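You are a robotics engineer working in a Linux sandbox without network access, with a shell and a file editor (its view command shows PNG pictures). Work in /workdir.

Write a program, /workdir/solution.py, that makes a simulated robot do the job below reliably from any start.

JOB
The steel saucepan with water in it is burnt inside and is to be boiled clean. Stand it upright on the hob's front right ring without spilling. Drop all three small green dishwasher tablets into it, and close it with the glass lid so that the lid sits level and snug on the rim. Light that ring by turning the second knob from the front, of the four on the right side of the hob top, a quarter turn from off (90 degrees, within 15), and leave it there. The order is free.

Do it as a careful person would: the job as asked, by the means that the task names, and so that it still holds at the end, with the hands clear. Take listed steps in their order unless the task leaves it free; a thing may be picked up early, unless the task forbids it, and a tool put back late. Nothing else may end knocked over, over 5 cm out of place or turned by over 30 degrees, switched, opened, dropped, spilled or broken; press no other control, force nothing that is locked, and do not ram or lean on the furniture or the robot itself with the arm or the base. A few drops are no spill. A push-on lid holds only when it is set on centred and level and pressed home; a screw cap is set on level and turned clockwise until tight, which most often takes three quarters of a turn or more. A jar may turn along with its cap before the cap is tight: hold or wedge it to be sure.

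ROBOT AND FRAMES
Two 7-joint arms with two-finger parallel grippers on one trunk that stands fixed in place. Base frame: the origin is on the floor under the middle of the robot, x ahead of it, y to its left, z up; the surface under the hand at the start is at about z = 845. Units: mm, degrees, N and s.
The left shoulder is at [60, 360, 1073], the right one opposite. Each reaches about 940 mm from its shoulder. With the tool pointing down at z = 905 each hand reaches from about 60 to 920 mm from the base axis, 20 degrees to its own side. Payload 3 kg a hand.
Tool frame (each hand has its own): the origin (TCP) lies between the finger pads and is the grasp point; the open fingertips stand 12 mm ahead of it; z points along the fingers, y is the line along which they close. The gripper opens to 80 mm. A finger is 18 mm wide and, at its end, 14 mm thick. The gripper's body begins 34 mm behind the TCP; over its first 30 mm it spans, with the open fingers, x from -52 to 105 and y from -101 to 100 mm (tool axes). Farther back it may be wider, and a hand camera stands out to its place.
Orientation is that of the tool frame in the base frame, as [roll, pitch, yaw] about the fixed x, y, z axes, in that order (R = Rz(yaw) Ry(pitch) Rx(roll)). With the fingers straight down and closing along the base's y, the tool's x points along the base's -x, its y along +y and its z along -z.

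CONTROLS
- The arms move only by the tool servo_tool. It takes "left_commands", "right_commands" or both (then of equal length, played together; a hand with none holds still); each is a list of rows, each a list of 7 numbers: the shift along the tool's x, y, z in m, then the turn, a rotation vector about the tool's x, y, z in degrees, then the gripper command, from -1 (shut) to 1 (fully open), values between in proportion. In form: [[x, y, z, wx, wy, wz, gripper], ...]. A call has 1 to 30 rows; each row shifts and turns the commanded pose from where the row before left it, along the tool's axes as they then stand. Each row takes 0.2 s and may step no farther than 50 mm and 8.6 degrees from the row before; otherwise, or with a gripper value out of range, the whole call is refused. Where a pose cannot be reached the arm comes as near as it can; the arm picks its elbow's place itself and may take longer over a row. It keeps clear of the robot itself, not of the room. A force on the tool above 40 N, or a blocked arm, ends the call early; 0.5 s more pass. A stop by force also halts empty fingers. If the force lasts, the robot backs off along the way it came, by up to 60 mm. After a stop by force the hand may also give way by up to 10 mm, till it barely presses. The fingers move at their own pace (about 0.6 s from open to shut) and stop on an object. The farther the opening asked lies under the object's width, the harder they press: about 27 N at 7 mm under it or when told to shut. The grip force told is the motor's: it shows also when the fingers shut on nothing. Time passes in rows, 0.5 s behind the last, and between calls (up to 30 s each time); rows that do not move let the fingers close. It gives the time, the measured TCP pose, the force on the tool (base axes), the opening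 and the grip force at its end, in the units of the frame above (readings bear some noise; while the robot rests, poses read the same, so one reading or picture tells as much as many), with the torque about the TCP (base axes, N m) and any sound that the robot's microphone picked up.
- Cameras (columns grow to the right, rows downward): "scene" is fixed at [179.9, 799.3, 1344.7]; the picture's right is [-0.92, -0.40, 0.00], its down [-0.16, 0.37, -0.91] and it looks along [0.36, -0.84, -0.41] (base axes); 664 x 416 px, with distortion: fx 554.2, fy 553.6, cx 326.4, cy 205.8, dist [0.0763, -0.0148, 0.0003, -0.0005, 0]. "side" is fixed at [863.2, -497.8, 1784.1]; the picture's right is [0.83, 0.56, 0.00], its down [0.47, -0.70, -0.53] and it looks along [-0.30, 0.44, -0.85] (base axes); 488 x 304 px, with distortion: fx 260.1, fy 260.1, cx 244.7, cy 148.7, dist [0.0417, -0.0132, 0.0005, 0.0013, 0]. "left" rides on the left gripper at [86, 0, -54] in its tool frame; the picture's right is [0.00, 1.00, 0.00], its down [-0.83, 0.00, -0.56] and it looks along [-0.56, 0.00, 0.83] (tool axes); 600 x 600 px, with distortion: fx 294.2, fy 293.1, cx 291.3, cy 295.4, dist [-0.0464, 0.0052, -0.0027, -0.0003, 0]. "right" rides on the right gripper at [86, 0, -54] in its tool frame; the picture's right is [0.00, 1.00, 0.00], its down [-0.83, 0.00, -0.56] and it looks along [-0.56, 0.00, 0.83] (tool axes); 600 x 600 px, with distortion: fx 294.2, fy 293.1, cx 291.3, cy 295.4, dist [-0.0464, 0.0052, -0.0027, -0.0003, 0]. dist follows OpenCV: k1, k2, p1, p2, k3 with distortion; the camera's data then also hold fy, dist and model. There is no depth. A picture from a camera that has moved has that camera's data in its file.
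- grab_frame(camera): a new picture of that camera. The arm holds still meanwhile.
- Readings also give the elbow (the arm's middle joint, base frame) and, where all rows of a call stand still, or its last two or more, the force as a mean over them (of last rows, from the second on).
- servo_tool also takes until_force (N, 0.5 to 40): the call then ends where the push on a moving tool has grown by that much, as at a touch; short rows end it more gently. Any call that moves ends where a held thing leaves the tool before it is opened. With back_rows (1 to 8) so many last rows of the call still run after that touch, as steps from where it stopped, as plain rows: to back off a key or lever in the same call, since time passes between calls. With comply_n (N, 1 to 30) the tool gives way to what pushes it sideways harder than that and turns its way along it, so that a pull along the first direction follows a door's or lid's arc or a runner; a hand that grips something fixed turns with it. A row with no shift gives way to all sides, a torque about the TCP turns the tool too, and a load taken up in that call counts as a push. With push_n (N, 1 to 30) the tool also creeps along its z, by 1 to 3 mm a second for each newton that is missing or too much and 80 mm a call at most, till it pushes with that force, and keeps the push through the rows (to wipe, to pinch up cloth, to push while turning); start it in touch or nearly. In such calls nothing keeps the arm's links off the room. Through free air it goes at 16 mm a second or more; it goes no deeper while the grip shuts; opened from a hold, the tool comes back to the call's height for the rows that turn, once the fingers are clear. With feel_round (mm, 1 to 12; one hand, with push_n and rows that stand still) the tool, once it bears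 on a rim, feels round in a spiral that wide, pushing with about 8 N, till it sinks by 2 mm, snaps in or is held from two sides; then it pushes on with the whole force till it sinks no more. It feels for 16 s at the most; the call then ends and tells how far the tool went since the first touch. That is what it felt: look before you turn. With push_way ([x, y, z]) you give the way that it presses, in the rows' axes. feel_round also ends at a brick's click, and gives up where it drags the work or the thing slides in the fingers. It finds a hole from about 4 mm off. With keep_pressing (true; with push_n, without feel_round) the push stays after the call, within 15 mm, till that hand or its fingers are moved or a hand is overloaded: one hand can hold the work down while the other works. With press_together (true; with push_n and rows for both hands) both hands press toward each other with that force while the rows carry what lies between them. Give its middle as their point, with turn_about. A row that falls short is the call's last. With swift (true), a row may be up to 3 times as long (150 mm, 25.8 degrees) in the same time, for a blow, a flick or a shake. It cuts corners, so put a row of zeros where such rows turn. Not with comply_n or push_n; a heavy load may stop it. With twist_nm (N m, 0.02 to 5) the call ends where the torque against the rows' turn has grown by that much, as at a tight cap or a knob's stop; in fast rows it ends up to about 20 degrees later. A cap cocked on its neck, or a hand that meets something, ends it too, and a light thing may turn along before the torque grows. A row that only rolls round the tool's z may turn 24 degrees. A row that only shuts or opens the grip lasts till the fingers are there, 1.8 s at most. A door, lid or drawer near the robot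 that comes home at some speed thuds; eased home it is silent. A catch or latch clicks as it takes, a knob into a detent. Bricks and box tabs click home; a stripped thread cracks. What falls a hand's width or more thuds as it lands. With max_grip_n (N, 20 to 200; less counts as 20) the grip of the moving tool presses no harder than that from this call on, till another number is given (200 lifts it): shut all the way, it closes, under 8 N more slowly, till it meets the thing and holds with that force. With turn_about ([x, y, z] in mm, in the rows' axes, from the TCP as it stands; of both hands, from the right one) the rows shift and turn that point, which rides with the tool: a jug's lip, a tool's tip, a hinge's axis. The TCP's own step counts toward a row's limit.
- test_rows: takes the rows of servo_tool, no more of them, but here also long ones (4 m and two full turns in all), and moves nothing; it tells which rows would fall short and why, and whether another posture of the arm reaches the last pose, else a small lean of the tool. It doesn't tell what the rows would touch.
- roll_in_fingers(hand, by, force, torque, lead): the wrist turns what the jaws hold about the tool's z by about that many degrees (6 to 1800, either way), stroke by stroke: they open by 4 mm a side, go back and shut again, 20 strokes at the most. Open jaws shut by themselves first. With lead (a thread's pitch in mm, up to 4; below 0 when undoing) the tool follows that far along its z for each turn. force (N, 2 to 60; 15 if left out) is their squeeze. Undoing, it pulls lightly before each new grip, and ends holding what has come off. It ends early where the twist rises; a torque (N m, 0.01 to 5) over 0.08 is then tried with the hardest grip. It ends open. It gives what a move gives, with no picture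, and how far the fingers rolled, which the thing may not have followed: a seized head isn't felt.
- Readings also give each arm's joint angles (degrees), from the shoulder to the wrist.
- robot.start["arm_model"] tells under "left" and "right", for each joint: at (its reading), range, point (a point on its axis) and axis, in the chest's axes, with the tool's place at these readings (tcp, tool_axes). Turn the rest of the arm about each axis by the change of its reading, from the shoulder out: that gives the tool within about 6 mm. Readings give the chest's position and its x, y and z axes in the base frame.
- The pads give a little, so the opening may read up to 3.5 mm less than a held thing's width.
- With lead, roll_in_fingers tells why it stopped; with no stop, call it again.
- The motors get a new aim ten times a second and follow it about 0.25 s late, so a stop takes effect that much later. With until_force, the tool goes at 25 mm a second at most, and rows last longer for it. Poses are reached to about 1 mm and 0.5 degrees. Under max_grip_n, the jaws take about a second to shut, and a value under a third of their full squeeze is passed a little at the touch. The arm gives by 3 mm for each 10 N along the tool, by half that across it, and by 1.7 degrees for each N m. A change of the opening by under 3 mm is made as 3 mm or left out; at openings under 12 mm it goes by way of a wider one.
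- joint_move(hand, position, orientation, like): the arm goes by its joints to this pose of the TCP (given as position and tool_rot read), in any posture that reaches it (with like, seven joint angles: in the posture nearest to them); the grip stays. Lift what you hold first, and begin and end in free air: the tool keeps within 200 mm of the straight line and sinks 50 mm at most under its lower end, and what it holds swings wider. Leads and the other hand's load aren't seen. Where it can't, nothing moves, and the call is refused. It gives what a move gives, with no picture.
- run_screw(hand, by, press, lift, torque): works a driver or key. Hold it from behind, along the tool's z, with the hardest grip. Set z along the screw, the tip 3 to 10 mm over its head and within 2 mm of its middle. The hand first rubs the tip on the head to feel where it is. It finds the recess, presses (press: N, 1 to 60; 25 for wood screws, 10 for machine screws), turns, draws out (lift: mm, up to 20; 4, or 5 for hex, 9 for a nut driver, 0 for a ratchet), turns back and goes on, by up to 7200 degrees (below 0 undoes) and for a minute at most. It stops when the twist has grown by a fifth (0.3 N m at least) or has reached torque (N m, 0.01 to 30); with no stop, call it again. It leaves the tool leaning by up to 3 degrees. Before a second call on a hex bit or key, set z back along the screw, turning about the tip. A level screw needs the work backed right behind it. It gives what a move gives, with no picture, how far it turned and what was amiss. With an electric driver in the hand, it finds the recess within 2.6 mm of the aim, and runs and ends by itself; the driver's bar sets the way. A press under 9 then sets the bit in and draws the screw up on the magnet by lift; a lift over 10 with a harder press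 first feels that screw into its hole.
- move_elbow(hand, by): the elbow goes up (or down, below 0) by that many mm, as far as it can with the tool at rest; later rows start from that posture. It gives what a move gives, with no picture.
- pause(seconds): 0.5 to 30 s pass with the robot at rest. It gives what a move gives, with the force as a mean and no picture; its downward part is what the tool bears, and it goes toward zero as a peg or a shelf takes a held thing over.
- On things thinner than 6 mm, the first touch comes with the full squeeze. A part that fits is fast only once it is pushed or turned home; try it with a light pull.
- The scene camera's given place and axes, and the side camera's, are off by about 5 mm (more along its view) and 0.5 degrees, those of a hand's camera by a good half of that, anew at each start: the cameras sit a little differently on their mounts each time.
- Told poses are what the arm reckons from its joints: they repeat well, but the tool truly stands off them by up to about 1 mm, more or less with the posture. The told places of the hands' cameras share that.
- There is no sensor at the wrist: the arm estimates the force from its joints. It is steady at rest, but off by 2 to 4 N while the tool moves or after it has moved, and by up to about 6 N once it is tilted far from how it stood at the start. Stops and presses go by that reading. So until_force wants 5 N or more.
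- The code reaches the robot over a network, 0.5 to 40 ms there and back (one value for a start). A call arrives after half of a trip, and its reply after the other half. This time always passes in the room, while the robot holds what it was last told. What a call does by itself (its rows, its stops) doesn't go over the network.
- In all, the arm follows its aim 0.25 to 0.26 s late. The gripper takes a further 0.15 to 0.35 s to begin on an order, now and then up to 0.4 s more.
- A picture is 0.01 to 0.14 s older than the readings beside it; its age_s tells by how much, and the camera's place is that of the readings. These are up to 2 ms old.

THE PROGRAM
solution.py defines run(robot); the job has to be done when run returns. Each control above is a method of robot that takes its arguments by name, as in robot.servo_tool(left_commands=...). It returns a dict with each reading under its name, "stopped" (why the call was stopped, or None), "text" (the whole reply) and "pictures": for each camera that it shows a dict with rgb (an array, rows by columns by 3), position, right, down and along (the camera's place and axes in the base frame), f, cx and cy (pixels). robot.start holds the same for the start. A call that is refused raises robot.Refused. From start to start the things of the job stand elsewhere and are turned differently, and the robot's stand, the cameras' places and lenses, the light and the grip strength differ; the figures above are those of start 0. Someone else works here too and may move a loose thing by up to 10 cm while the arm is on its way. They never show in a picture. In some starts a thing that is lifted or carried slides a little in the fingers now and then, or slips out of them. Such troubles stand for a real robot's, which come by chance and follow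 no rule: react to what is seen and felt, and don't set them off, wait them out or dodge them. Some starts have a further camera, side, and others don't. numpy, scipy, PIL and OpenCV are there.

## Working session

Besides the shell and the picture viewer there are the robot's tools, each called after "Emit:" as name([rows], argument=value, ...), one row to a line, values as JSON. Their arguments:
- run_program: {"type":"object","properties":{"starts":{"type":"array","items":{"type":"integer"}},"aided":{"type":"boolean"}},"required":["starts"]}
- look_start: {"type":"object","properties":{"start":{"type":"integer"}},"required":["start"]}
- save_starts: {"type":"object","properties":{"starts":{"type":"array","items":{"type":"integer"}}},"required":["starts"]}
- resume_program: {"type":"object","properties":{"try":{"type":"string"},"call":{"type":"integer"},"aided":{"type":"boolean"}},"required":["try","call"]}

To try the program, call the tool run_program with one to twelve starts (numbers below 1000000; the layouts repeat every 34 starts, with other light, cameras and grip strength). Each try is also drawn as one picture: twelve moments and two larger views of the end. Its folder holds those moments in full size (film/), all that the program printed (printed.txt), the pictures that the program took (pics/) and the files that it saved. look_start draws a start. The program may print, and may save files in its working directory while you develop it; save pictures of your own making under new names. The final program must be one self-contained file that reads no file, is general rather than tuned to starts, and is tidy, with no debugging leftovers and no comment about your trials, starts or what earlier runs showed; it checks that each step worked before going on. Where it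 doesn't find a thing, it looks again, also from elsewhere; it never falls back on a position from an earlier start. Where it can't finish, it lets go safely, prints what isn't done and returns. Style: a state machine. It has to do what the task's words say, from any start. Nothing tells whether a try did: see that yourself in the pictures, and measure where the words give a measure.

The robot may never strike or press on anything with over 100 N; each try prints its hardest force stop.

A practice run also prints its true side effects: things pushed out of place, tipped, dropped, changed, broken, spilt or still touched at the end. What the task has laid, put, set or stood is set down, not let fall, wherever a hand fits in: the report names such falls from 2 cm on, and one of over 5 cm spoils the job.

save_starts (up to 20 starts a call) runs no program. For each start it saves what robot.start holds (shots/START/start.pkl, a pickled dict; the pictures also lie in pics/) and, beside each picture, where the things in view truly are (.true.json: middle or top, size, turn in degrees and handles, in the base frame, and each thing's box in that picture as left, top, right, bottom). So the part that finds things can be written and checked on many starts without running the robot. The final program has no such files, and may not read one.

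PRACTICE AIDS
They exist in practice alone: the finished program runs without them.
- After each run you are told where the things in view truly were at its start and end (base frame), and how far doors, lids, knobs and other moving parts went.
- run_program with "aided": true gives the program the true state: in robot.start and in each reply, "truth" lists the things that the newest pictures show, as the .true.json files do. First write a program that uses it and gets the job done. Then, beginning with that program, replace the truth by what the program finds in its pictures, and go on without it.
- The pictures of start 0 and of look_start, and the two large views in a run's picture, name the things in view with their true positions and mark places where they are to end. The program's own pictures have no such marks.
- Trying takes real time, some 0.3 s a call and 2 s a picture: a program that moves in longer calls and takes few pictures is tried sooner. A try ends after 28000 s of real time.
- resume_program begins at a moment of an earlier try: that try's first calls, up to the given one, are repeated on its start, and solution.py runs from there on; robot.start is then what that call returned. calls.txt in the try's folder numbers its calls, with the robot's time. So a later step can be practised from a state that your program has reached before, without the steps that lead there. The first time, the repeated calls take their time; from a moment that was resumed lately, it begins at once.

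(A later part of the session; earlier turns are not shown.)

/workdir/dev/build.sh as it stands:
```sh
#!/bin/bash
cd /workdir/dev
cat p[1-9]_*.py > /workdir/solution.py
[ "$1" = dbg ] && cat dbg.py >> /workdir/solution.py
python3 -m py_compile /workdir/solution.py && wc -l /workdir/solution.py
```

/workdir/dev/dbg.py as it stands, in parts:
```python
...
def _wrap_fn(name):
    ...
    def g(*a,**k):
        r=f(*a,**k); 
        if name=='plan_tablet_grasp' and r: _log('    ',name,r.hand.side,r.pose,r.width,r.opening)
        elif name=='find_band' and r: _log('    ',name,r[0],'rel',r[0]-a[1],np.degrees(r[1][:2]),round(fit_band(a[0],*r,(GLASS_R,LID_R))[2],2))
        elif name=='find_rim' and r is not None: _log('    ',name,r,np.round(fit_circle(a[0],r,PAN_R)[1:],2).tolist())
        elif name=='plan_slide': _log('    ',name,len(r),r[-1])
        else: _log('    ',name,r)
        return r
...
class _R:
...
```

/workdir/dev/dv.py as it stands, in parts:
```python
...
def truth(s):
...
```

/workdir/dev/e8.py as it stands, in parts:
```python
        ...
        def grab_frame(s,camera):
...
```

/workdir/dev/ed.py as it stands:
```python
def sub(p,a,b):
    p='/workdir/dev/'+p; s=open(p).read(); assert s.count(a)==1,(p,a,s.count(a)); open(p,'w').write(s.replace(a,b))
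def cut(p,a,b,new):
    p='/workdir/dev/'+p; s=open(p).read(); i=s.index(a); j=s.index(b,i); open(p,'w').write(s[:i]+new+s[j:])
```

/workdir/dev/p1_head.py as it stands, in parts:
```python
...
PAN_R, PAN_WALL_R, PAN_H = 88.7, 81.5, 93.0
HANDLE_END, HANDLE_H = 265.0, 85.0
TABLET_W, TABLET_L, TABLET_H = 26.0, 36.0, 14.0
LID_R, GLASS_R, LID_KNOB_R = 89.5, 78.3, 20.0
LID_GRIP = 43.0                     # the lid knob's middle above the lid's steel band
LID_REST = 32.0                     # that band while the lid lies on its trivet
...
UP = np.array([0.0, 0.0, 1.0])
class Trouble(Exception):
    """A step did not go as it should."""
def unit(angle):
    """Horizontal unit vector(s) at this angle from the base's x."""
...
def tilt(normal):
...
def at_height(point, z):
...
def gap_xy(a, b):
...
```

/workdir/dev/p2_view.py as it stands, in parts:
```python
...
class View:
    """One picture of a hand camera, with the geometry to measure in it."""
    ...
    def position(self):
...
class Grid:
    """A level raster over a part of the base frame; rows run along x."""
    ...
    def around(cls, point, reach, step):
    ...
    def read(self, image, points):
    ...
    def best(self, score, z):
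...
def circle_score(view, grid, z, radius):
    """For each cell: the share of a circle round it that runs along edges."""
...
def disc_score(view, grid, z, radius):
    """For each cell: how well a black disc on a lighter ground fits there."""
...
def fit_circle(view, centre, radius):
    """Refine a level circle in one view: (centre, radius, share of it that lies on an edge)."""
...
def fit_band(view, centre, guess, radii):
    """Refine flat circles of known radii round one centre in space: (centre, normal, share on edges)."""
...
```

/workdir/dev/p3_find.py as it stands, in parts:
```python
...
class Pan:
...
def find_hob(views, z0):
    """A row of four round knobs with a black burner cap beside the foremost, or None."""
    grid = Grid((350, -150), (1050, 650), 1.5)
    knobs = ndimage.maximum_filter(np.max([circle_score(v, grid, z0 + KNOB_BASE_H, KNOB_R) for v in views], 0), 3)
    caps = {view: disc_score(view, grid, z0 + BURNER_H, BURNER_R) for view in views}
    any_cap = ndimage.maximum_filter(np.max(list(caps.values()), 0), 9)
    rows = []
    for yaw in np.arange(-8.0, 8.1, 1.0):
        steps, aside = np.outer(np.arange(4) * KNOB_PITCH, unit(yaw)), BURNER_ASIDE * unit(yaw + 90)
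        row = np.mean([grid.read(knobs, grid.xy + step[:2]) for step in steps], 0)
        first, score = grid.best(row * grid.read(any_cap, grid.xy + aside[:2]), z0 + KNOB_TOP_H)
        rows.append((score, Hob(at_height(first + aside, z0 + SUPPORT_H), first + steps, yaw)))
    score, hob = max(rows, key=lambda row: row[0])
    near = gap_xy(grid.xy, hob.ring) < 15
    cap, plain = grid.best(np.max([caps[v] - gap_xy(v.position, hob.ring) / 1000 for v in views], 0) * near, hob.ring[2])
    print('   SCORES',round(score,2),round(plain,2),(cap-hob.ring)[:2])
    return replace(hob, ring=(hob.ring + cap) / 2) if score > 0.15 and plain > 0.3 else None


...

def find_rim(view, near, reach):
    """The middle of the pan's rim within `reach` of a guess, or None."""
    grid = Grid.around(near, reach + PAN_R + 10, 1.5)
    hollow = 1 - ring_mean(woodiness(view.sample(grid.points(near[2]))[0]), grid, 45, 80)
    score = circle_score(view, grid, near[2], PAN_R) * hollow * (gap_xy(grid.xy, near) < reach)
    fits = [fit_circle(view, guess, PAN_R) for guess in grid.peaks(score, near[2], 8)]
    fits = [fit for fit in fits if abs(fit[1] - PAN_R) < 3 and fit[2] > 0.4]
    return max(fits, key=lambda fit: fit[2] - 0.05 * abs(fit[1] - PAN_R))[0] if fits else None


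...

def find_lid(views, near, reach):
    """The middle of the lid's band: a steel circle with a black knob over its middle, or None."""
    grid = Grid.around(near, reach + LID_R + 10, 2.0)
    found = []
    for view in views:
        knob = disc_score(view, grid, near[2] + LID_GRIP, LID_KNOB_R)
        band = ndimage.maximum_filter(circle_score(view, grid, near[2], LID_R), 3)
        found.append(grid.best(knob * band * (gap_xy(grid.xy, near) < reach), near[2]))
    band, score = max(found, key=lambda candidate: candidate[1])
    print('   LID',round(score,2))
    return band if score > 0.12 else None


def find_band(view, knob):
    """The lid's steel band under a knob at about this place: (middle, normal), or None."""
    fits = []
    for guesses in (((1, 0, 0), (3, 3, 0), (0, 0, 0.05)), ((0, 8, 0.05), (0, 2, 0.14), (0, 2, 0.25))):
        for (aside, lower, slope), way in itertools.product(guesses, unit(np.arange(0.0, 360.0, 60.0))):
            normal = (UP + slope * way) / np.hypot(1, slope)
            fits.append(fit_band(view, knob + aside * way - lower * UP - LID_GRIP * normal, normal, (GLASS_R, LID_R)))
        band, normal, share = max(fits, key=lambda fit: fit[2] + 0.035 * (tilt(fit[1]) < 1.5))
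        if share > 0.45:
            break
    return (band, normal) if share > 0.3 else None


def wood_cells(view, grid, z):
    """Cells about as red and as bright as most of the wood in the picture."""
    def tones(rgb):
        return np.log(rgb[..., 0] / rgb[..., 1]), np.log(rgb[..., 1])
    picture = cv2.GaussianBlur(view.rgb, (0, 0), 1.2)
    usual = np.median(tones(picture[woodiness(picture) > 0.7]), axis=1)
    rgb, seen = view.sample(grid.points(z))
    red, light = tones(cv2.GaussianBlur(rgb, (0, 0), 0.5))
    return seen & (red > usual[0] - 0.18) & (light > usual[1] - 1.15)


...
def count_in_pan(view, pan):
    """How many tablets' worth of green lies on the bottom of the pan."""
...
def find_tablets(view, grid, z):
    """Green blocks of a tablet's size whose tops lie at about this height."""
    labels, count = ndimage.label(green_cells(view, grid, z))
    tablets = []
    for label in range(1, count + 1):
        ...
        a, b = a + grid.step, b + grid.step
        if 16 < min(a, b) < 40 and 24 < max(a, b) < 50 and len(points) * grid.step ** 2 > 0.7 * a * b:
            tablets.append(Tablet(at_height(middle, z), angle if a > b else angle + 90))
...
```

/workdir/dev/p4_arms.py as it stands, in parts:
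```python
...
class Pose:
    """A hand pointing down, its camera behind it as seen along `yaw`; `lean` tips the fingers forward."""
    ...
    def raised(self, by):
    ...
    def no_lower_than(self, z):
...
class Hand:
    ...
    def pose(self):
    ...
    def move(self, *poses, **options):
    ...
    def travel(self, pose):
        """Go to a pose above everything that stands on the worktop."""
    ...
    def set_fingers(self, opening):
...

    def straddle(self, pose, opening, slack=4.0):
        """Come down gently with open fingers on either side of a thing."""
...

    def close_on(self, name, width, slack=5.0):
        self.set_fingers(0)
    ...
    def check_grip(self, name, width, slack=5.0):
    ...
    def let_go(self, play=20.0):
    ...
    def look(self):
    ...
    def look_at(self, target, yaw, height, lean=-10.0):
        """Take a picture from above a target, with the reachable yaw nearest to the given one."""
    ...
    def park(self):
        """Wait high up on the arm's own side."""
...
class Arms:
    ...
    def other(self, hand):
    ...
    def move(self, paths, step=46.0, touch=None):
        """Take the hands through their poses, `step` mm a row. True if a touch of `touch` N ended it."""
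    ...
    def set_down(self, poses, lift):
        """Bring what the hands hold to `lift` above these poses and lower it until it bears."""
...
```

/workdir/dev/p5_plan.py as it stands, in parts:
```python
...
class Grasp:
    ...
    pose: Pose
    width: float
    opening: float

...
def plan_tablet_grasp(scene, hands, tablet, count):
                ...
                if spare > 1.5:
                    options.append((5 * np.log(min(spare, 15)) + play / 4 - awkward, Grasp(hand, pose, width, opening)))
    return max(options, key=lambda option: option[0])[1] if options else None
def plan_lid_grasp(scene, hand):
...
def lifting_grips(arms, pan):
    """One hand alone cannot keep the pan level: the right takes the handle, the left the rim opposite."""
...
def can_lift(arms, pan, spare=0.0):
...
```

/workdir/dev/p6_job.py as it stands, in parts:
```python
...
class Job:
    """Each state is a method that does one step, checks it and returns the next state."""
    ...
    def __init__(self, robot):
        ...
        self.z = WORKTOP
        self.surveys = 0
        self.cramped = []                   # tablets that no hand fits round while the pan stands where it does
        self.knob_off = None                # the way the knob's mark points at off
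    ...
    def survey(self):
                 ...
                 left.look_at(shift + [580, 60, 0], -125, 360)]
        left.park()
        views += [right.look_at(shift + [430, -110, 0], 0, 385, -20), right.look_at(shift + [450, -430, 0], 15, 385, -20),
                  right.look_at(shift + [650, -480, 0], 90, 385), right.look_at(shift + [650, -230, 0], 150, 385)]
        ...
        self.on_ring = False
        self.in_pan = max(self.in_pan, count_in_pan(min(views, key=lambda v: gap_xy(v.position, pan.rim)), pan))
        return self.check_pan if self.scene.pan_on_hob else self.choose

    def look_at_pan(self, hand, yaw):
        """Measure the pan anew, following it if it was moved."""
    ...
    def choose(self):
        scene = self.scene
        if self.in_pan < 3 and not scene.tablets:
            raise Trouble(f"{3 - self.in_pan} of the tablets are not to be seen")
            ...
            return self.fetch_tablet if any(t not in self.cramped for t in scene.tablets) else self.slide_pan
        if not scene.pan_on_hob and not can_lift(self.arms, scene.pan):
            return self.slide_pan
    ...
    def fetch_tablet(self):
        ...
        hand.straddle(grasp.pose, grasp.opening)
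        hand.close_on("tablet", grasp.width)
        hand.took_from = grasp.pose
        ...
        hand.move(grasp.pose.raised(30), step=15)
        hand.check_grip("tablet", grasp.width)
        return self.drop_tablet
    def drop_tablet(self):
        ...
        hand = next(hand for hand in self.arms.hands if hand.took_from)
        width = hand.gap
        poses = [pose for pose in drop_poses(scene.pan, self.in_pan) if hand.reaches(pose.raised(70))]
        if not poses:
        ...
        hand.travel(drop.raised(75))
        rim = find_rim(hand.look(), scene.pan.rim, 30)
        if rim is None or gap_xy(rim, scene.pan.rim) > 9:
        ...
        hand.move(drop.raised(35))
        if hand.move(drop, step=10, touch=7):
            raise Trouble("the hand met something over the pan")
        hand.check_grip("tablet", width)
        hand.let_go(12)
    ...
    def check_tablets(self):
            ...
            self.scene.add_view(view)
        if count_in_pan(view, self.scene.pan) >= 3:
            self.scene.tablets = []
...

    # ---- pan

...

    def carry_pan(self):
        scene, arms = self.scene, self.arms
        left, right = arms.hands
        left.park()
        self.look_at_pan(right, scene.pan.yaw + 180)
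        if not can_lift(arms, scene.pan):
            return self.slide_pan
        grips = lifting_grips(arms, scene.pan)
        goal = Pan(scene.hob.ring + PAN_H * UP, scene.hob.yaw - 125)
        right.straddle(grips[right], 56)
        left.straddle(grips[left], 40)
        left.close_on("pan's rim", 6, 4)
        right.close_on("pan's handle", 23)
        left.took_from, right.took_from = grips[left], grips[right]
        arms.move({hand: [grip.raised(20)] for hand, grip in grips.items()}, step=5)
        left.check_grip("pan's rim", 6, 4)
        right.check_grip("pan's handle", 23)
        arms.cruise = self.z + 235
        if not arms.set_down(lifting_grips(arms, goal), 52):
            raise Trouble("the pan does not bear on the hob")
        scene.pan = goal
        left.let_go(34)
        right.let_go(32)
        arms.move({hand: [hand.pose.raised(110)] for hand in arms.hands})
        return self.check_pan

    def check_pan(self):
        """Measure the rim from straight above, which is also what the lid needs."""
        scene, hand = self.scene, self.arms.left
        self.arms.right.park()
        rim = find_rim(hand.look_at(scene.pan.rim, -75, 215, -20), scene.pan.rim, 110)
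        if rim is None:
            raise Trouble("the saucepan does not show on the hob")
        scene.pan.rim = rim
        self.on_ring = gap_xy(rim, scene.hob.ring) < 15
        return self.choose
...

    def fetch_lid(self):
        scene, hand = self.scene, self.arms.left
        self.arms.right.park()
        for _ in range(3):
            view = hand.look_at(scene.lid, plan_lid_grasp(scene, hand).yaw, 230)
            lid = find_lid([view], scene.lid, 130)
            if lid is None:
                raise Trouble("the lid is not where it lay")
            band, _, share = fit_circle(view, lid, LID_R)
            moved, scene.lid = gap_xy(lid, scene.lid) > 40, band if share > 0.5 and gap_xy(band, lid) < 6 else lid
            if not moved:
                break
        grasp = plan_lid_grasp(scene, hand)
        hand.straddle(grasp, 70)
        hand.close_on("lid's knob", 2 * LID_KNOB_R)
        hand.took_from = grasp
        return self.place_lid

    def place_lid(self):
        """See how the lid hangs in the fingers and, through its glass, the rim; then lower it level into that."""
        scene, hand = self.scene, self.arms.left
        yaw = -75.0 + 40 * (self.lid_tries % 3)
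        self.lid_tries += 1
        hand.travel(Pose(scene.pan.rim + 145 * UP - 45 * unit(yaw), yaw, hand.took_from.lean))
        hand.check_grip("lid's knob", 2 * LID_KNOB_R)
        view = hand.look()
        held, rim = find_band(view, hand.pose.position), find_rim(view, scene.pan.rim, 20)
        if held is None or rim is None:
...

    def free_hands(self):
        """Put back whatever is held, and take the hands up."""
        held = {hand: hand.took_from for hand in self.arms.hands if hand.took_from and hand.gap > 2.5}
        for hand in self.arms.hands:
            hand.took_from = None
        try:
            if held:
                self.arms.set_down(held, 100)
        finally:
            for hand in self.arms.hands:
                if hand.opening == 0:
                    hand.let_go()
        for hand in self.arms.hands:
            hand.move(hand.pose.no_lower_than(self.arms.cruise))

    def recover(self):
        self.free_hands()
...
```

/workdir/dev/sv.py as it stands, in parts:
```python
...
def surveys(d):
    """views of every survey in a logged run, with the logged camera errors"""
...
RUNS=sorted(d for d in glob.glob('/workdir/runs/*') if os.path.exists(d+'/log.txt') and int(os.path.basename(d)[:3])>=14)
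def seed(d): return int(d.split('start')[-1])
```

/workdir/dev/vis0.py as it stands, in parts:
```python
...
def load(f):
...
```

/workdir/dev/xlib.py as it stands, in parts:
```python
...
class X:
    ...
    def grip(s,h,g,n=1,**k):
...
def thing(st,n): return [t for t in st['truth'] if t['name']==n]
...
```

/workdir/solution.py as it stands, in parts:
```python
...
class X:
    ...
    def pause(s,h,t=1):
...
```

```bash
cd /workdir/dev && python3 - <<'E'
from ed import *
sub('p3_find.py',"    print('   SCORES',round(score,2),round(plain,2),(cap-hob.ring)[:2])\n","")
cut('p3_find.py','def find_lid','def find_band','''def find_lid(views, near, reach, levels):
    """Under the lid's black knob, the level of its steel band (one of about these), or None."""
    grid = Grid.around(near, reach + LID_R + 10, 2.0)
    found = []
    for view, z in itertools.product(views, levels):
        band = ndimage.maximum_filter(circle_score(view, grid, z, LID_R), 7)
        knob = disc_score(view, grid, z + LID_GRIP, LID_KNOB_R)
        found.append(grid.best(knob * band * (gap_xy(grid.xy, near) < reach), z))
    lid, score = max(found, key=lambda candidate: candidate[1])
    print('   LID',round(score,2),[round(float(f[1]),2) for f in found][:12])
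    return lid if score > 0.12 else None


''')
sub('p3_find.py','''def find_rim(view, near, reach):
    """The middle of the pan's rim within `reach` of a guess, or None."""''','''def find_rim(view, near, reach, share=0.58):
    """The middle of the pan's rim within `reach` of a guess, if this share of it shows, or None."""''')
sub('p3_find.py','fit[2] > 0.4]','fit[2] > share]')
sub('p3_find.py','if 16 < min(a, b) < 40 and 24 < max(a, b) < 50','if 11 < min(a, b) < 40 and 22 < max(a, b) < 50')
E
cat > t.py <<'E'
from sv import *
for d in RUNS:
    if seed(d) in (7,8): continue
    S=surveys(d); T=truth(seed(d)); z0=845.; cam=S[0][0].camera
    log=open(d+'/log.txt').read().split('\n'); pics=sorted(f for f in glob.glob(d+'/pics/*.png') if '/000_' not in f)
    v=View(load(pics[-3]),cam,80)
    l=find_lid([v],T['lid'],130,z0+np.arange(8,45,4.)); print(d[-11:],l-[*T['lid'][:2],877],fit_circle(v,at_height(l,877),LID_R)[0]-[*T['lid'][:2],877])
l=find_lid(S[0],T['lid']+[50,50,0],260,z0+np.array([12,22,32.])); print(l-T['lid'])
E
python3 t.py
```

```text
   LID 0.52 [0.52, 0.48, 0.5, 0.52, 0.45, 0.49, 0.46, 0.35, 0.3, 0.28]
/014_start1 [ -1.5  -3.5 -24. ] [-1.5  1.6  0. ]
   LID 0.58 [0.58, 0.52, 0.54, 0.56, 0.49, 0.5, 0.48, 0.36, 0.31, 0.29]
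014_start21 [ -1.5  -5.5 -24. ] [-0.8 -6.1  0. ]
   LID 0.5 [0.5, 0.47, 0.43, 0.46, 0.46, 0.39, 0.43, 0.34, 0.28, 0.25]
/014_start5 [  4.5  -5.5 -24. ] [ 3.9 -4.6  0. ]
   LID 0.5 [0.5, 0.46, 0.47, 0.48, 0.45, 0.44, 0.44, 0.32, 0.27, 0.27]
/014_start9 [  2.5  -5.5 -24. ] [ 2.9 -6.5  0. ]
   LID 0.51 [0.51, 0.45, 0.46, 0.49, 0.43, 0.43, 0.39, 0.28, 0.26, 0.25]
015_start10 [  0.5  -5.5 -24. ] [ 1.  -5.2  0. ]
   LID 0.59 [0.59, 0.52, 0.52, 0.55, 0.49, 0.51, 0.46, 0.34, 0.3, 0.3]
015_start11 [  0.5  -5.5 -24. ] [ 0.7 -0.3  0. ]
   LID 0.63 [0.63, 0.6, 0.58, 0.61, 0.54, 0.48, 0.5, 0.39, 0.33, 0.32]
015_start13 [ -3.5   0.5 -24. ] [-0.7 -0.2  0. ]
   LID 0.59 [0.59, 0.56, 0.53, 0.56, 0.51, 0.45, 0.49, 0.39, 0.33, 0.3]
015_start15 [ -1.5  -3.5 -24. ] [ 0. -0.  0.]
   LID 0.58 [0.58, 0.54, 0.58, 0.56, 0.44, 0.48, 0.44, 0.33, 0.29, 0.27]
/015_start4 [ -1.5   0.5 -24. ] [ 1.6 -0.5  0. ]
   LID 0.56 [0.56, 0.52, 0.56, 0.55, 0.46, 0.5, 0.45, 0.35, 0.3, 0.29]
/015_start6 [  2.5  -3.5 -16. ] [ 1.4 -0.9  0. ]
   LID 0.5 [0.35, 0.33, 0.3, 0.49, 0.44, 0.5, 0.39, 0.35, 0.39, 0.36, 0.33, 0.46]
[  2.5  -3.5 -17. ]
```

```bash
cd /workdir/dev && python3 - <<'E'
from ed import *
cut('p3_find.py','def find_lid','def wood_cells','''def find_lid(views, near, reach):
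    """A black knob over the middle of a steel circle: the place under it at the level of `near`, or None."""
    grid = Grid.around(near, reach + LID_R + 10, 2.0)
    found = []
    for view in views:
        band = ndimage.maximum_filter(circle_score(view, grid, near[2], LID_R), 9)
        knob = disc_score(view, grid, near[2] + LID_GRIP, LID_KNOB_R)
        found.append(grid.best(knob * (band + 0.1) * (gap_xy(grid.xy, near) < reach), near[2]))
    lid, score = max(found, key=lambda candidate: candidate[1])
    return lid if score > 0.15 else None


def find_band(view, knob, loosely=False):
    """The lid's steel band under a knob at about this place: (middle, normal), or None."""
    stages = [[(1, 0, 0), (3, 3, 0), (0, 0, 0.05)], [(0, 8, 0.05), (0, 2, 0.14), (0, 2, 0.25)]]
    if loosely:
        stages.append(itertools.product([0], (-28, -19, -10, 8, 15, 22), (0.02, 0.14)))
    fits = []
    for stage in stages:
        for (aside, lower, slope), way in itertools.product(stage, unit(np.arange(0.0, 360.0, 60.0))):
            normal = (UP + slope * way) / np.hypot(1, slope)
            fits.append(fit_band(view, knob + aside * way - lower * UP - LID_GRIP * normal, normal, (GLASS_R, LID_R)))
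        band, normal, share = max(fits, key=lambda fit: fit[2] + 0.035 * (tilt(fit[1]) < 1.5))
        if share > (0.62 if loosely else 0.45):
            break
    return (band, normal) if share > 0.3 else None


''')
cut('p6_job.py','    def fetch_lid','    def place_lid','''    def fetch_lid(self):
        """Find the lid's knob from above, then, from just over it, how high and how level the lid lies."""
        scene, hand = self.scene, self.arms.left
        self.arms.right.park()
        lid = find_lid([hand.look_at(scene.lid, plan_lid_grasp(scene, hand).yaw, 230, -15)], scene.lid, 130)
        if lid is None:
            raise Trouble("the lid is not where it lay")
        moved, scene.lid = gap_xy(lid, scene.lid) > 40, lid
        if moved:
            return self.fetch_lid
        hand.travel(plan_lid_grasp(scene, hand).raised(55))
        found = find_band(hand.look(), lid + LID_GRIP * UP, loosely=True)
        if found is None:
            return self.fetch_lid
        band, normal = found
        scene.lid = band + LID_GRIP * (normal - UP)
        grasp = plan_lid_grasp(scene, hand)
        hand.opening = 70.0
        hand.move(grasp.raised(45))
        hand.lower(grasp)
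        hand.close_on("lid's knob", 2 * LID_KNOB_R)
        hand.took_from = grasp
        hand.move(grasp.raised(30), step=15)
        return self.place_lid

''')
cut('p4_arms.py','    def straddle','    def close_on','''    def lower(self, pose):
        """Come down gently, feeling for anything in the way."""
        self.move(pose, step=10, touch=7)
        if self.pose.position[2] > pose.position[2] + 4:
            raise Trouble(f"the {self.side} hand met something on its way down")

    def straddle(self, pose, opening):
        """Bring the open fingers down on either side of a thing."""
        self.opening = opening
        self.travel(pose.raised(45))
        self.lower(pose)

''')
sub('p6_job.py','find_rim(view, scene.pan.rim, 20)','find_rim(view, scene.pan.rim, 20, 0.45)')
sub('p6_job.py','find_rim(hand.look(), scene.pan.rim, 30)','find_rim(hand.look(), scene.pan.rim, 30, 0.33)')
# tablets lying on any side
sub('p1_head.py','TABLET_W, TABLET_L, TABLET_H = 26.0, 36.0, 14.0\n','TABLET_W, TABLET_L, TABLET_H = 26.0, 36.0, 14.0\nTABLET_GRIP = 24.0, 15.0            # the fingers\' gap on a tablet, whichever side it lies on: middle and spread\n')
sub('p6_job.py','hand.close_on("tablet", grasp.width)','hand.close_on("tablet", *TABLET_GRIP)')
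sub('p6_job.py','hand.check_grip("tablet", grasp.width)','hand.check_grip("tablet", *TABLET_GRIP)')
sub('p6_job.py','        width = hand.gap\n','')
sub('p6_job.py','''        if hand.move(drop, step=10, touch=7):
            raise Trouble("the hand met something over the pan")
        hand.check_grip("tablet", width)''','''        hand.lower(drop)
        hand.check_grip("tablet", *TABLET_GRIP)''')
sub('p5_plan.py','''    width: float
    opening''','''    opening''')
sub('p5_plan.py','Grasp(hand, pose, width, opening)','Grasp(hand, pose, opening)')
sub('dbg.py','r.pose,r.width,r.opening','r.pose,r.opening')
# counting
cut('p6_job.py','        self.in_pan = max(self.in_pan, count_in_pan','        return self.check_pan if','''        shown = count_in_pan(min(views, key=lambda view: gap_xy(view.position, pan.rim)), pan)
        self.in_pan = max(shown, min(self.in_pan, 3 - len(self.scene.tablets)))
''')
cut('p6_job.py','        if self.in_pan < 3 and not scene.tablets','        if not scene.pan_on_hob and not can_lift','''        if self.in_pan < 3 and scene.tablets:
            return self.fetch_tablet if any(t not in self.cramped for t in scene.tablets) else self.slide_pan
        if self.in_pan < 3 and self.searches < 3:
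            self.searches += 1
            return self.survey
''')
sub('p6_job.py','        self.surveys = 0\n','        self.surveys = self.searches = 0\n')
cut('p6_job.py','        if count_in_pan(view, self.scene.pan) >= 3','    # ---- pan','''        return self.choose if count_in_pan(view, self.scene.pan) >= 3 else self.survey

''')
cut('p6_job.py','    def carry_pan','    def check_pan','''    def carry_pan(self):
        """Both hands lift the pan over the lid and the knobs. If one loses it, the nearer place takes it."""
        scene, arms = self.scene, self.arms
        left, right = arms.hands
        viewer = left if scene.pan_on_hob else right
        arms.other(viewer).park()
        self.look_at_pan(viewer, scene.pan.yaw + 180)
        if not can_lift(arms, scene.pan):
            return self.slide_pan
        goal = Pan(scene.hob.ring + PAN_H * UP, scene.hob.yaw - 125)
        grips, ends = lifting_grips(arms, scene.pan), lifting_grips(arms, goal)
        left.opening = 40.0
        left.travel(grips[left].raised(130))
        right.straddle(grips[right], 56)
        left.straddle(grips[left], 40)
        left.close_on("pan's rim", 6, 4)
        right.close_on("pan's handle", 23)
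        arms.cruise = self.z + 235
        try:
            arms.move({hand: [grip.raised(20)] for hand, grip in grips.items()}, step=5)
            left.check_grip("pan's rim", 6, 4)
            right.check_grip("pan's handle", 23)
            if not arms.set_down(ends, 52):
                raise Trouble("the pan does not bear on the hob")
        except Trouble:
            nearer = min(grips, ends, key=lambda poses: gap_xy(poses[left].position, left.pose.position))
            left.took_from, right.took_from = nearer[left], nearer[right]
            raise
        scene.pan = goal
        left.let_go(34)
        right.let_go(32)
        arms.move({hand: [hand.pose.raised(110)] for hand in arms.hands})
        return self.check_pan

''')
E
sed -n '/def look_at_pan/,/def choose/p' p6_job.py | head -3; sed -n '/== place_lid/,+3p' ../runs/015_start4/log.txt | cut -c1-120
```

```text
    def look_at_pan(self, hand, yaw):
        """Measure the pan anew, following it if it was moved."""
        scene = self.scene
== place_lid 218.2
  101 l n13 t221.4 [629.1, 288.4, 1131.7] [-180.0, 7.8, 105.2] F [-2.0, -0.1, -3.1] gap 40.3 ez 1388 
  102 pic left
     find_band [ 629.3  287.9 1087.8] rel [  0.2  -0.5 -43.9] [-0.1  0.1] 0.57
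```

```bash
cd /workdir/dev && python3 - <<'E'
from ed import *
sub('p6_job.py','''        left.opening = 40.0
        left.travel(grips[left].raised(130))
''','''        left.park()
''')
sub('p6_job.py','''            left.took_from, right.took_from = nearer[left], nearer[right]
''','''            lift = max(left.pose.position[2] - nearer[left].position[2], 25)
            arms.set_down({hand: pose.raised(0 if hand.gap > 2.5 else 60) for hand, pose in nearer.items()}, lift)
''')
cut('p6_job.py','    def free_hands','    def recover','''    def free_hands(self):
        """Put back whatever is held, and take the hands up."""
        for hand in self.arms.hands:
            place, hand.took_from = hand.took_from, None
            try:
                if place and hand.gap > 2.5:
                    self.arms.set_down({hand: place}, 110)
            finally:
                if hand.opening == 0:
                    hand.let_go(30)
        for hand in self.arms.hands:
            hand.move(hand.pose.no_lower_than(self.arms.cruise))

''')
E
cat > f1.py <<'E'
# fault drivers for resumed tries
def _job(robot):
    r=_R(robot); r.start=dict(robot.start); r.start['pictures']={h:robot.grab_frame(camera=h)['pictures'][h] for h in ('left','right')}
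    job=Job(r); job.lit=True; job.in_pan=3; job.arms.cruise=1080; return job
def _lid(robot,cam='left'):
    print('   truth',[(t['name'],t['centre'],t['tilt']) for t in robot.grab_frame(camera=cam)['truth'] if 'lid' in t['name'] or 'trivet' in t['name']])
def run(robot):
    job=_job(robot); h=job.arms.left; h.opening=0
    h.travel(Pose(np.array([700.,-71,1020]),-75,8)); h.set_fingers(70); robot.pause(seconds=1); _lid(robot)
    job.run(); _lid(robot)
    for dx,dy in ((-60,-50),(-100,-170)):
        job.closed=False; job.fetch_lid()
        job.arms.set_down({h:Pose(np.array([700.+dx,-71+dy,905]),-75,8)},200); h.let_go(30); h.move(h.pose.raised(100)); _lid(robot)
        job.run(); _lid(robot)
E
./build.sh dbg; cat f1.py >> ../solution.py
```

```text
1274 /workdir/solution.py
```

Emit:
resume_program(try="015_start4", call=101, aided=true)

```text
start 4: the program crashed; ended at 557 s after 144 calls; force stops 0; side effects: saucepan lid was dropped, not set down; picture: runs/018_start4/film.png
truly, at the start (base frame, mm): saucepan middle [650.0, -383.0, 894.0], turned -90.0 degrees; front right ring top [643.0, 247.0, 893.0], turned -90.0 degrees; dishwasher tablet middle [558.0, -77.0, 852.0], turned 78.0 degrees; dishwasher tablet middle [477.0, -192.0, 852.0], turned 24.0 degrees; dishwasher tablet middle [473.0, -301.0, 852.0], turned -159.0 degrees; saucepan lid middle [700.0, -71.0, 894.0], turned -90.0 degrees; front right hob knob middle [724.0, 74.0, 864.0], turned to 0.0 degrees (shut 0.0, open 160.0); medium burner cap middle [643.0, 247.0, 878.0], turned -90.0 degrees; front left hob knob middle [643.0, 74.0, 864.0], turned to 0.0 degrees (shut 0.0, open 160.0); pan support middle [762.0, 248.0, 871.0], turned -90.0 degrees; back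 left hob knob middle [804.0, 74.0, 864.0], turned to 0.0 degrees (shut 0.0, open 160.0); steel trivet middle [701.0, -71.0, 855.0], turned -90.0 degrees; small burner cap middle [884.0, 251.0, 878.0], turned -90.0 degrees; back right hob knob middle [884.0, 74.0, 864.0], turned to 0.0 degrees (shut 0.0, open 160.0); kettle lid middle [954.0, -284.0, 982.0], turned 110.0 degrees
truly, at the end (base frame, mm): saucepan middle [493.0, 117.0, 902.0], turned -128.0 degrees; front right ring top [643.0, 247.0, 893.0], turned -90.0 degrees; dishwasher tablet middle [525.0, 140.0, 873.0], turned -48.0 degrees; dishwasher tablet middle [568.0, 136.0, 875.0], turned -92.0 degrees; dishwasher tablet middle [519.0, 201.0, 891.0], turned 120.0 degrees; saucepan lid middle [699.0, -77.0, 894.0], turned -91.0 degrees; front right hob knob middle [724.0, 74.0, 864.0], turned to 88.4 degrees (shut 0.0, open 160.0); steel trivet middle [701.0, -71.0, 855.0], turned -90.0 degrees; front left hob knob middle [643.0, 74.0, 864.0], turned to 0.0 degrees (shut 0.0, open 160.0); tablet tub middle [865.0, -90.0, 855.0], turned -90.0 degrees; back left hob knob middle [804.0, 74.0, 864.0], turned to 0.0 degrees (shut 0.0, open 160.0); back right hob knob middle [884.0, 74.0, 864.0], turned to 0.0 degrees (shut 0.0, open 160.0); kettle lid middle [954.0, -284.0, 982.0], turned 110.0 degrees; teacup middle [970.0, -90.0, 876.0], turned -130.0 degrees; stove kettle middle [960.0, -300.0, 957.0], turned 110.0 degrees; mug middle [690.0, -660.0, 892.0], turned -120.0 degrees
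truly, parts that move: front right hob knob turns from 0 (shut) to 160 (open) degrees: 0 at the start, 0 to 88.4 on the way, 88.4 at the end; front left hob knob turns from 0 (shut) to 160 (open) degrees: 0 at the start, 0 to 0 on the way, 0 at the end; back left hob knob turns from 0 (shut) to 160 (open) degrees: 0 at the start, 0 to 0 on the way, 0 at the end; back right hob knob turns from 0 (shut) to 160 (open) degrees: 0 at the start, 0 to 0 on the way, 0 at the end; top drawer slides from 0 (shut) to 475 (open) mm: 0 at the start, 0 to 0 on the way, 0 at the end; second drawer slides from 0 (shut) to 475 (open) mm: 0 at the start, 0 to 0 on the way, 0 at the end; third drawer slides from 0 (shut) to 475 (open) mm: 0 at the start, 0 to 0 on the way, 0 at the end; ignition button slides from 0 (shut) to 3 (open) mm: -0 at the start, -0 to -0 on the way, -0 at the end
   truth [('saucepan lid', [699.0, -77.0, 894.0], 0), ('steel trivet', [701.0, -71.0, 855.0], 0), ('kettle lid', [954.0, -284.0, 982.0], 0)]
survey: the hob is not to be seen
check_pan: the saucepan does not show on the hob
survey: the saucepan is not to be seen
survey: the saucepan is not to be seen
survey: the saucepan is not to be seen
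check_pan: the saucepan does not show on the hob
survey: the saucepan is not to be seen
Not done: pan on the ring, lid on
   truth [('saucepan lid', [699.0, -77.0, 894.0], 0)]
Traceback (most recent call last):
  File "solution.py", line 1286, in run
    job.closed=False; job.fetch_lid()
                      ~~~~~~~~~~~~~^^
  File "solution.py", line 1255, in g
    try: r=f(self,*a)
           ~^^^^^^^^^
  File "solution.py", line 1148, in fetch_lid
    hand.travel(plan_lid_grasp(scene, hand).raised(55))
    ~~~~~~~~~~~^^^^^^^^^^^^^^^^^^^^^^^^^^^^^^^^^^^^^^^^
  File "solution.py", line 579, in travel
    self.move(self.pose.no_lower_than(cruise), pose.no_lower_than(cruise), pose)
    ~~~~~~~~~^^^^^^^^^^^^^^^^^^^^^^^^^^^^^^^^^^^^^^^^^^^^^^^^^^^^^^^^^^^^^^^^^^^
  File "solution.py", line 574, in move
    return self.arms.move({self: poses}, **options)
           ~~~~~~~~~~~~~~^^^^^^^^^^^^^^^^^^^^^^^^^^
  File "solution.py", line 684, in move
    raise Trouble(f"the {hand.side} hand fell short of {goal.position.round()}")
<run_path>.Trouble: the left hand fell short of [702. -81. 975.]
```

```bash
cd /workdir; ls; ls runs | tail -20; cat runs/018_start4/log.txt | cut -c1-220 | head -120; cat runs/018_start4/printed.txt | tail -20; ls runs/018_start4 runs/018_start4/film
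```

```text
__pycache__
dev
pics
runs
shots
solution.py
start0
summ.py
010_start21
010_start9
011_start0
012_start0
013_start0
014_start1
014_start21
014_start5
014_start9
015_start10
015_start11
015_start13
015_start15
015_start4
015_start6
015_start7
015_start8
016_start7
017_start7
018_start4
  1 l n11 t224.3 [699.6, -71.2, 1020.9] [179.8, 8.2, 104.9] F [-3.2, 0.3, -4.1] gap 40.3 ez 1227 
  2 l n1 t225.5 [699.5, -71.1, 1021.0] [179.8, 8.2, 104.8] F [-2.3, 0.4, -1.0] gap 70.4 ez 1227  heard: thud
== survey 225.5
  3 l n13 t230.2 [577.7, 290.4, 1161.5] [-179.9, -10.1, -179.9] F [-1.9, -0.5, -1.2] gap 80.0 ez 1390 
  4 pic left
  5 l n7 t232.2 [584.0, 62.8, 1094.0] [179.7, -20.0, -134.8] F [-2.2, 2.2, -0.5] gap 80.0 ez 1356 
  6 pic left
  7 l n23 t237.4 [573.1, 50.6, 1138.4] [179.9, -10.0, 54.6] F [-2.7, -0.5, 0.9] gap 80.0 ez 1353 
  8 pic left
  9 l n17 t241.4 [440.5, 550.4, 1172.3] [-179.9, 0.1, 179.8] F [-0.3, -1.4, -2.2] gap 80.0 ez 1320 
  10 r n10 t244.7 [492.9, -110.9, 1150.8] [179.8, -20.0, 180.0] F [2.2, -0.6, 0.5] gap 79.7 ez 1388 
  11 pic right
  12 r n7 t247.6 [509.7, -411.6, 1149.2] [179.9, -19.7, -165.3] F [0.6, 0.6, 1.7] gap 79.7 ez 1397 
  13 pic right
  14 r n10 t250.9 [649.8, -473.8, 1162.6] [-179.8, -9.9, -90.2] F [0.1, 0.2, 0.9] gap 79.7 ez 1379 
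  15 pic right
  16 r n8 t253.1 [644.2, -225.4, 1162.7] [-179.9, -10.4, -30.1] F [0.2, -0.3, -0.9] gap 79.7 ez 1386 
  17 pic right
     calibrate None
     find_hob None
   TROUBLE the hob is not to be seen
== recover 253.1
== free_hands 253.1
== survey 253.1
  18 r n20 t278.2 [438.7, -550.8, 1171.7] [180.0, 0.2, 179.6] F [-0.1, 1.4, 0.8] gap 79.7 ez 1392 
  19 l n6 t280.0 [543.5, 319.3, 1162.2] [180.0, -9.9, -179.9] F [-1.7, 0.7, -0.8] gap 80.0 ez 1388 
  20 pic left
  21 l n7 t282.0 [549.7, 92.3, 1094.8] [179.6, -20.2, -135.0] F [1.3, 2.2, -0.5] gap 80.0 ez 1377 
  22 pic left
  23 l n23 t287.2 [538.1, 79.0, 1137.6] [-179.6, -10.0, 54.7] F [-3.3, -1.8, -2.1] gap 80.0 ez 1390 
  24 pic left
  25 l n17 t291.2 [440.8, 551.2, 1172.5] [-179.9, 0.1, -179.7] F [-2.1, -1.0, 0.0] gap 80.0 ez 1343 
  26 r n11 t294.7 [458.7, -82.8, 1150.8] [179.8, -20.1, 180.0] F [0.8, 1.9, 1.2] gap 79.7 ez 1392 
  27 pic right
  28 r n7 t297.4 [475.4, -383.6, 1149.2] [-179.9, -20.0, -165.1] F [1.4, -1.4, 2.4] gap 79.7 ez 1399 
  29 pic right
  30 r n10 t300.8 [615.9, -444.5, 1162.2] [179.9, -10.1, -90.3] F [-0.6, -1.3, -0.9] gap 79.7 ez 1390 
  31 pic right
  32 r n8 t303.0 [608.9, -197.5, 1161.6] [-180.0, -10.1, -29.8] F [0.2, -1.3, -0.8] gap 79.7 ez 1392 
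  33 pic right
     calibrate None
     find_hob Hob(ring=array([545. , 182.4, 893. ]), knobs=array([[537.5,   4.5, 878. ],
       [618. ,   1.7, 878. ],
       [698.4,  -1.1, 878. ],
       [778.9,  -3.9, 878. ]]), yaw=np.float64(-2.0))
     find_pan Pan(rim=array([640. , 249.9, 986. ]), yaw=np.float64(-124.5))
     find_lid [701.2 -75.7 877. ]
     count_in_pan 1
     [] [array([ 0.4,  0.9, -4.4, -0.1,  0.1,  0.2]), array([0.1, 1.7, 1.8, 0.4, 0. , 0.1])]
== check_pan 303.0
  34 r n20 t333.7 [439.2, -548.7, 1172.2] [-180.0, 0.0, 179.8] F [1.8, 0.4, 0.3] gap 79.7 ez 1394 
  35 l n11 t336.5 [656.2, 190.3, 1120.5] [-179.5, -20.2, 104.9] F [-3.0, -0.6, 0.8] gap 80.0 ez 1327 
  36 pic left
     find_rim [641.  245.6 986. ] [88.3, 0.9]
== carry_pan 336.5
== look_at_pan 336.5
  37 l n18 t341.1 [619.9, 214.1, 1154.4] [179.8, -10.1, -124.3] F [-1.2, -0.7, -2.8] gap 80.0 ez 1352 
  38 pic left
     find_rim [638.6 245.2 986. ] [89.27, 0.75]
     Pan(rim=array([638.6, 245.2, 986. ]), yaw=np.float64(-124.5))
  39 l n9 t343.9 [439.7, 549.5, 1173.8] [-179.7, -0.1, 179.6] F [-1.8, -2.0, -1.2] gap 80.0 ez 1382 
  40 r n17 t348.0 [531.6, 89.1, 1021.9] [179.8, -0.1, -124.7] F [-0.6, 0.1, 0.8] gap 55.8 ez 1337 
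  41 r n5 t350.4 [531.5, 88.9, 976.3] [179.8, -0.1, -124.7] F [1.0, 1.1, 0.6] gap 55.8 ez 1327 
  42 l n10 t353.1 [683.6, 311.6, 1013.8] [180.0, 19.7, 145.7] F [-2.2, -0.6, -0.2] gap 40.0 ez 1363 
  43 l n5 t355.4 [684.8, 312.3, 970.3] [-179.9, 19.7, 145.8] F [-2.2, -0.8, 0.3] gap 40.0 ez 1349 
  44 l n1 t356.5 [684.5, 312.8, 970.4] [-179.4, 19.7, 145.4] F [-4.8, 0.1, 0.6] gap 5.3 ez 1348 
  45 r n1 t358.3 [531.0, 88.8, 976.0] [179.8, -0.1, -124.7] F [-0.4, 1.3, 0.4] gap 23.9 ez 1327 
  46 l n4 t359.7 [685.2, 312.2, 990.3] [-179.3, 19.6, 145.4] F [-3.9, 0.7, -7.4] gap 5.3 ez 1354 
  46 r n4 t359.7 [531.4, 88.4, 995.4] [179.8, 0.0, -124.7] F [0.5, -0.4, -5.0] gap 23.9 ez 1332 
  47 l n13 t362.8 [593.5, 246.6, 995.3] [-179.5, 19.8, 142.6] F [-1.1, 1.0, -5.3] gap 5.3 ez 1390 
  47 r n13 t362.8 [429.5, 30.1, 1001.0] [179.7, 0.2, -127.3] F [0.9, -3.0, -3.6] gap 23.9 ez 1384 
  48 l n9 t365.0 [593.2, 247.2, 970.3] [-179.2, 19.8, 142.9] F [-1.8, 0.2, -4.4] gap 5.0 ez 1385 stopped in row 8 (left hand): the force on the tool changed by as much as was asked; the commanded pose now lies on the row
  48 r n9 t365.0 [431.0, 29.5, 977.0] [179.8, 0.1, -127.0] F [0.2, -2.2, -4.5] gap 23.9 ez 1380 stopped in row 8 (left hand): the force on the tool changed by as much as was asked; the commanded pose now lies on the row'
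  49 l n1 t366.1 [593.3, 247.1, 970.4] [-179.9, 19.7, 143.1] F [-2.2, -1.4, -2.1] gap 39.1 ez 1386 
  50 r n1 t367.2 [431.9, 31.1, 976.7] [179.7, 0.2, -127.1] F [1.4, -0.3, 0.9] gap 55.8 ez 1380 
  51 l n3 t368.4 [594.2, 247.8, 1080.6] [-179.9, 19.7, 143.2] F [-2.2, 0.0, -2.4] gap 39.1 ez 1388 
  51 r n3 t368.4 [431.3, 30.5, 1087.0] [179.7, 0.3, -127.1] F [0.9, 1.9, -1.9] gap 55.8 ez 1392 
== check_pan 368.4
  52 r n13 t372.3 [440.4, -549.2, 1171.1] [179.7, 0.0, 179.8] F [1.1, 0.4, -0.7] gap 55.8 ez 1394 
  53 l n8 t374.4 [562.2, 122.8, 1120.3] [-179.9, -20.2, 105.1] F [-3.5, 0.2, -1.4] gap 80.0 ez 1359 
  54 pic left
     find_rim None
   TROUBLE the saucepan does not show on the hob
== recover 374.4
== free_hands 374.4
== survey 374.4
  55 l n10 t377.5 [585.1, 244.7, 1162.5] [-179.9, -10.2, -180.0] F [-0.7, -1.3, -1.7] gap 80.0 ez 1385 
  56 pic left
  57 l n7 t379.5 [591.3, 19.2, 1094.5] [179.8, -20.2, -134.9] F [-1.2, 0.2, -0.4] gap 80.0 ez 1332 
  58 pic left
  59 l n23 t384.7 [580.8, 6.8, 1137.0] [-179.9, -10.0, 54.9] F [-2.5, -1.4, -0.7] gap 80.0 ez 1315 
  60 pic left
  61 l n17 t388.7 [440.7, 550.2, 1174.5] [179.9, -0.3, -179.7] F [-2.7, -1.7, 0.5] gap 80.0 ez 1299 
  62 r n9 t391.8 [501.0, -156.1, 1151.2] [179.7, -20.0, 179.8] F [0.6, 0.6, 1.9] gap 79.7 ez 1391 
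  63 pic right
  64 r n7 t393.8 [517.1, -458.5, 1150.2] [179.4, -19.9, -165.1] F [1.6, 0.1, 0.5] gap 79.7 ez 1395 
  65 pic right
  66 r n10 t397.1 [656.8, -515.9, 1160.8] [180.0, -9.8, -90.2] F [1.6, -0.8, 0.8] gap 79.7 ez 1373 
  67 pic right
  68 r n8 t399.3 [652.2, -270.7, 1161.9] [179.7, -10.0, -29.8] F [1.6, 0.0, 0.1] gap 79.7 ez 1386 
  69 pic right
     find_pan None
   TROUBLE the saucepan is not to be seen
== recover 399.3
== free_hands 399.3
== survey 399.3
  70 r n20 t407.9 [439.6, -549.4, 1172.0] [179.6, 0.0, 179.9] F [0.7, 0.3, 1.0] gap 79.7 ez 1395 
  71 l n6 t409.8 [600.0, 328.3, 1161.5] [179.9, -10.4, 179.9] F [-2.0, 1.1, 0.1] gap 80.0 ez 1365 
  72 pic left
  73 l n7 t411.8 [606.3, 104.3, 1093.3] [179.7, -20.2, -134.8] F [-2.2, -0.3, -0.1] gap 80.0 ez 1334 
  74 pic left
  75 l n23 t417.0 [595.7, 89.5, 1137.9] [-179.6, -10.0, 54.9] F [-1.6, -1.7, -0.6] gap 80.0 ez 1301 
  76 pic left
  77 l n17 t421.0 [440.0, 549.3, 1174.8] [179.8, -0.3, -179.7] F [-1.6, -1.2, 0.0] gap 80.0 ez 1282 
  78 r n11 t424.5 [515.5, -71.9, 1151.0] [179.7, -20.0, 179.7] F [1.1, 0.2, 0.4] gap 79.7 ez 1374 
  79 pic right
  80 r n7 t427.2 [532.1, -372.8, 1149.2] [-180.0, -19.9, -165.2] F [0.0, 1.4, 0.0] gap 79.7 ez 1393 
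  81 pic right
  82 r n10 t430.6 [672.5, -434.2, 1161.3] [180.0, -9.7, -90.4] F [-0.2, 1.0, -0.4] gap 79.7 ez 1371 
  83 pic right
  File "solution.py", line 1286, in run
    job.closed=False; job.fetch_lid()
                      ~~~~~~~~~~~~~^^
  File "solution.py", line 1255, in g
    try: r=f(self,*a)
           ~^^^^^^^^^
  File "solution.py", line 1148, in fetch_lid
    hand.travel(plan_lid_grasp(scene, hand).raised(55))
    ~~~~~~~~~~~^^^^^^^^^^^^^^^^^^^^^^^^^^^^^^^^^^^^^^^^
  File "solution.py", line 579, in travel
    self.move(self.pose.no_lower_than(cruise), pose.no_lower_than(cruise), pose)
    ~~~~~~~~~^^^^^^^^^^^^^^^^^^^^^^^^^^^^^^^^^^^^^^^^^^^^^^^^^^^^^^^^^^^^^^^^^^^
  File "solution.py", line 574, in move
    return self.arms.move({self: poses}, **options)
           ~~~~~~~~~~~~~~^^^^^^^^^^^^^^^^^^^^^^^^^^
  File "solution.py", line 684, in move
    raise Trouble(f"the {hand.side} hand fell short of {goal.position.round()}")
<run_path>.Trouble: the left hand fell short of [702. -81. 975.]
runs/018_start4:
calls.txt
film
film.png
log.txt
pics
printed.txt
solution.py

runs/018_start4/film:
00_0s.png
01_20s.png
02_77s.png
03_97s.png
04_125s.png
05_149s.png
06_191s.png
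07_227s.png
08_334s.png
09_394s.png
10_491s.png
11_557s.png
```

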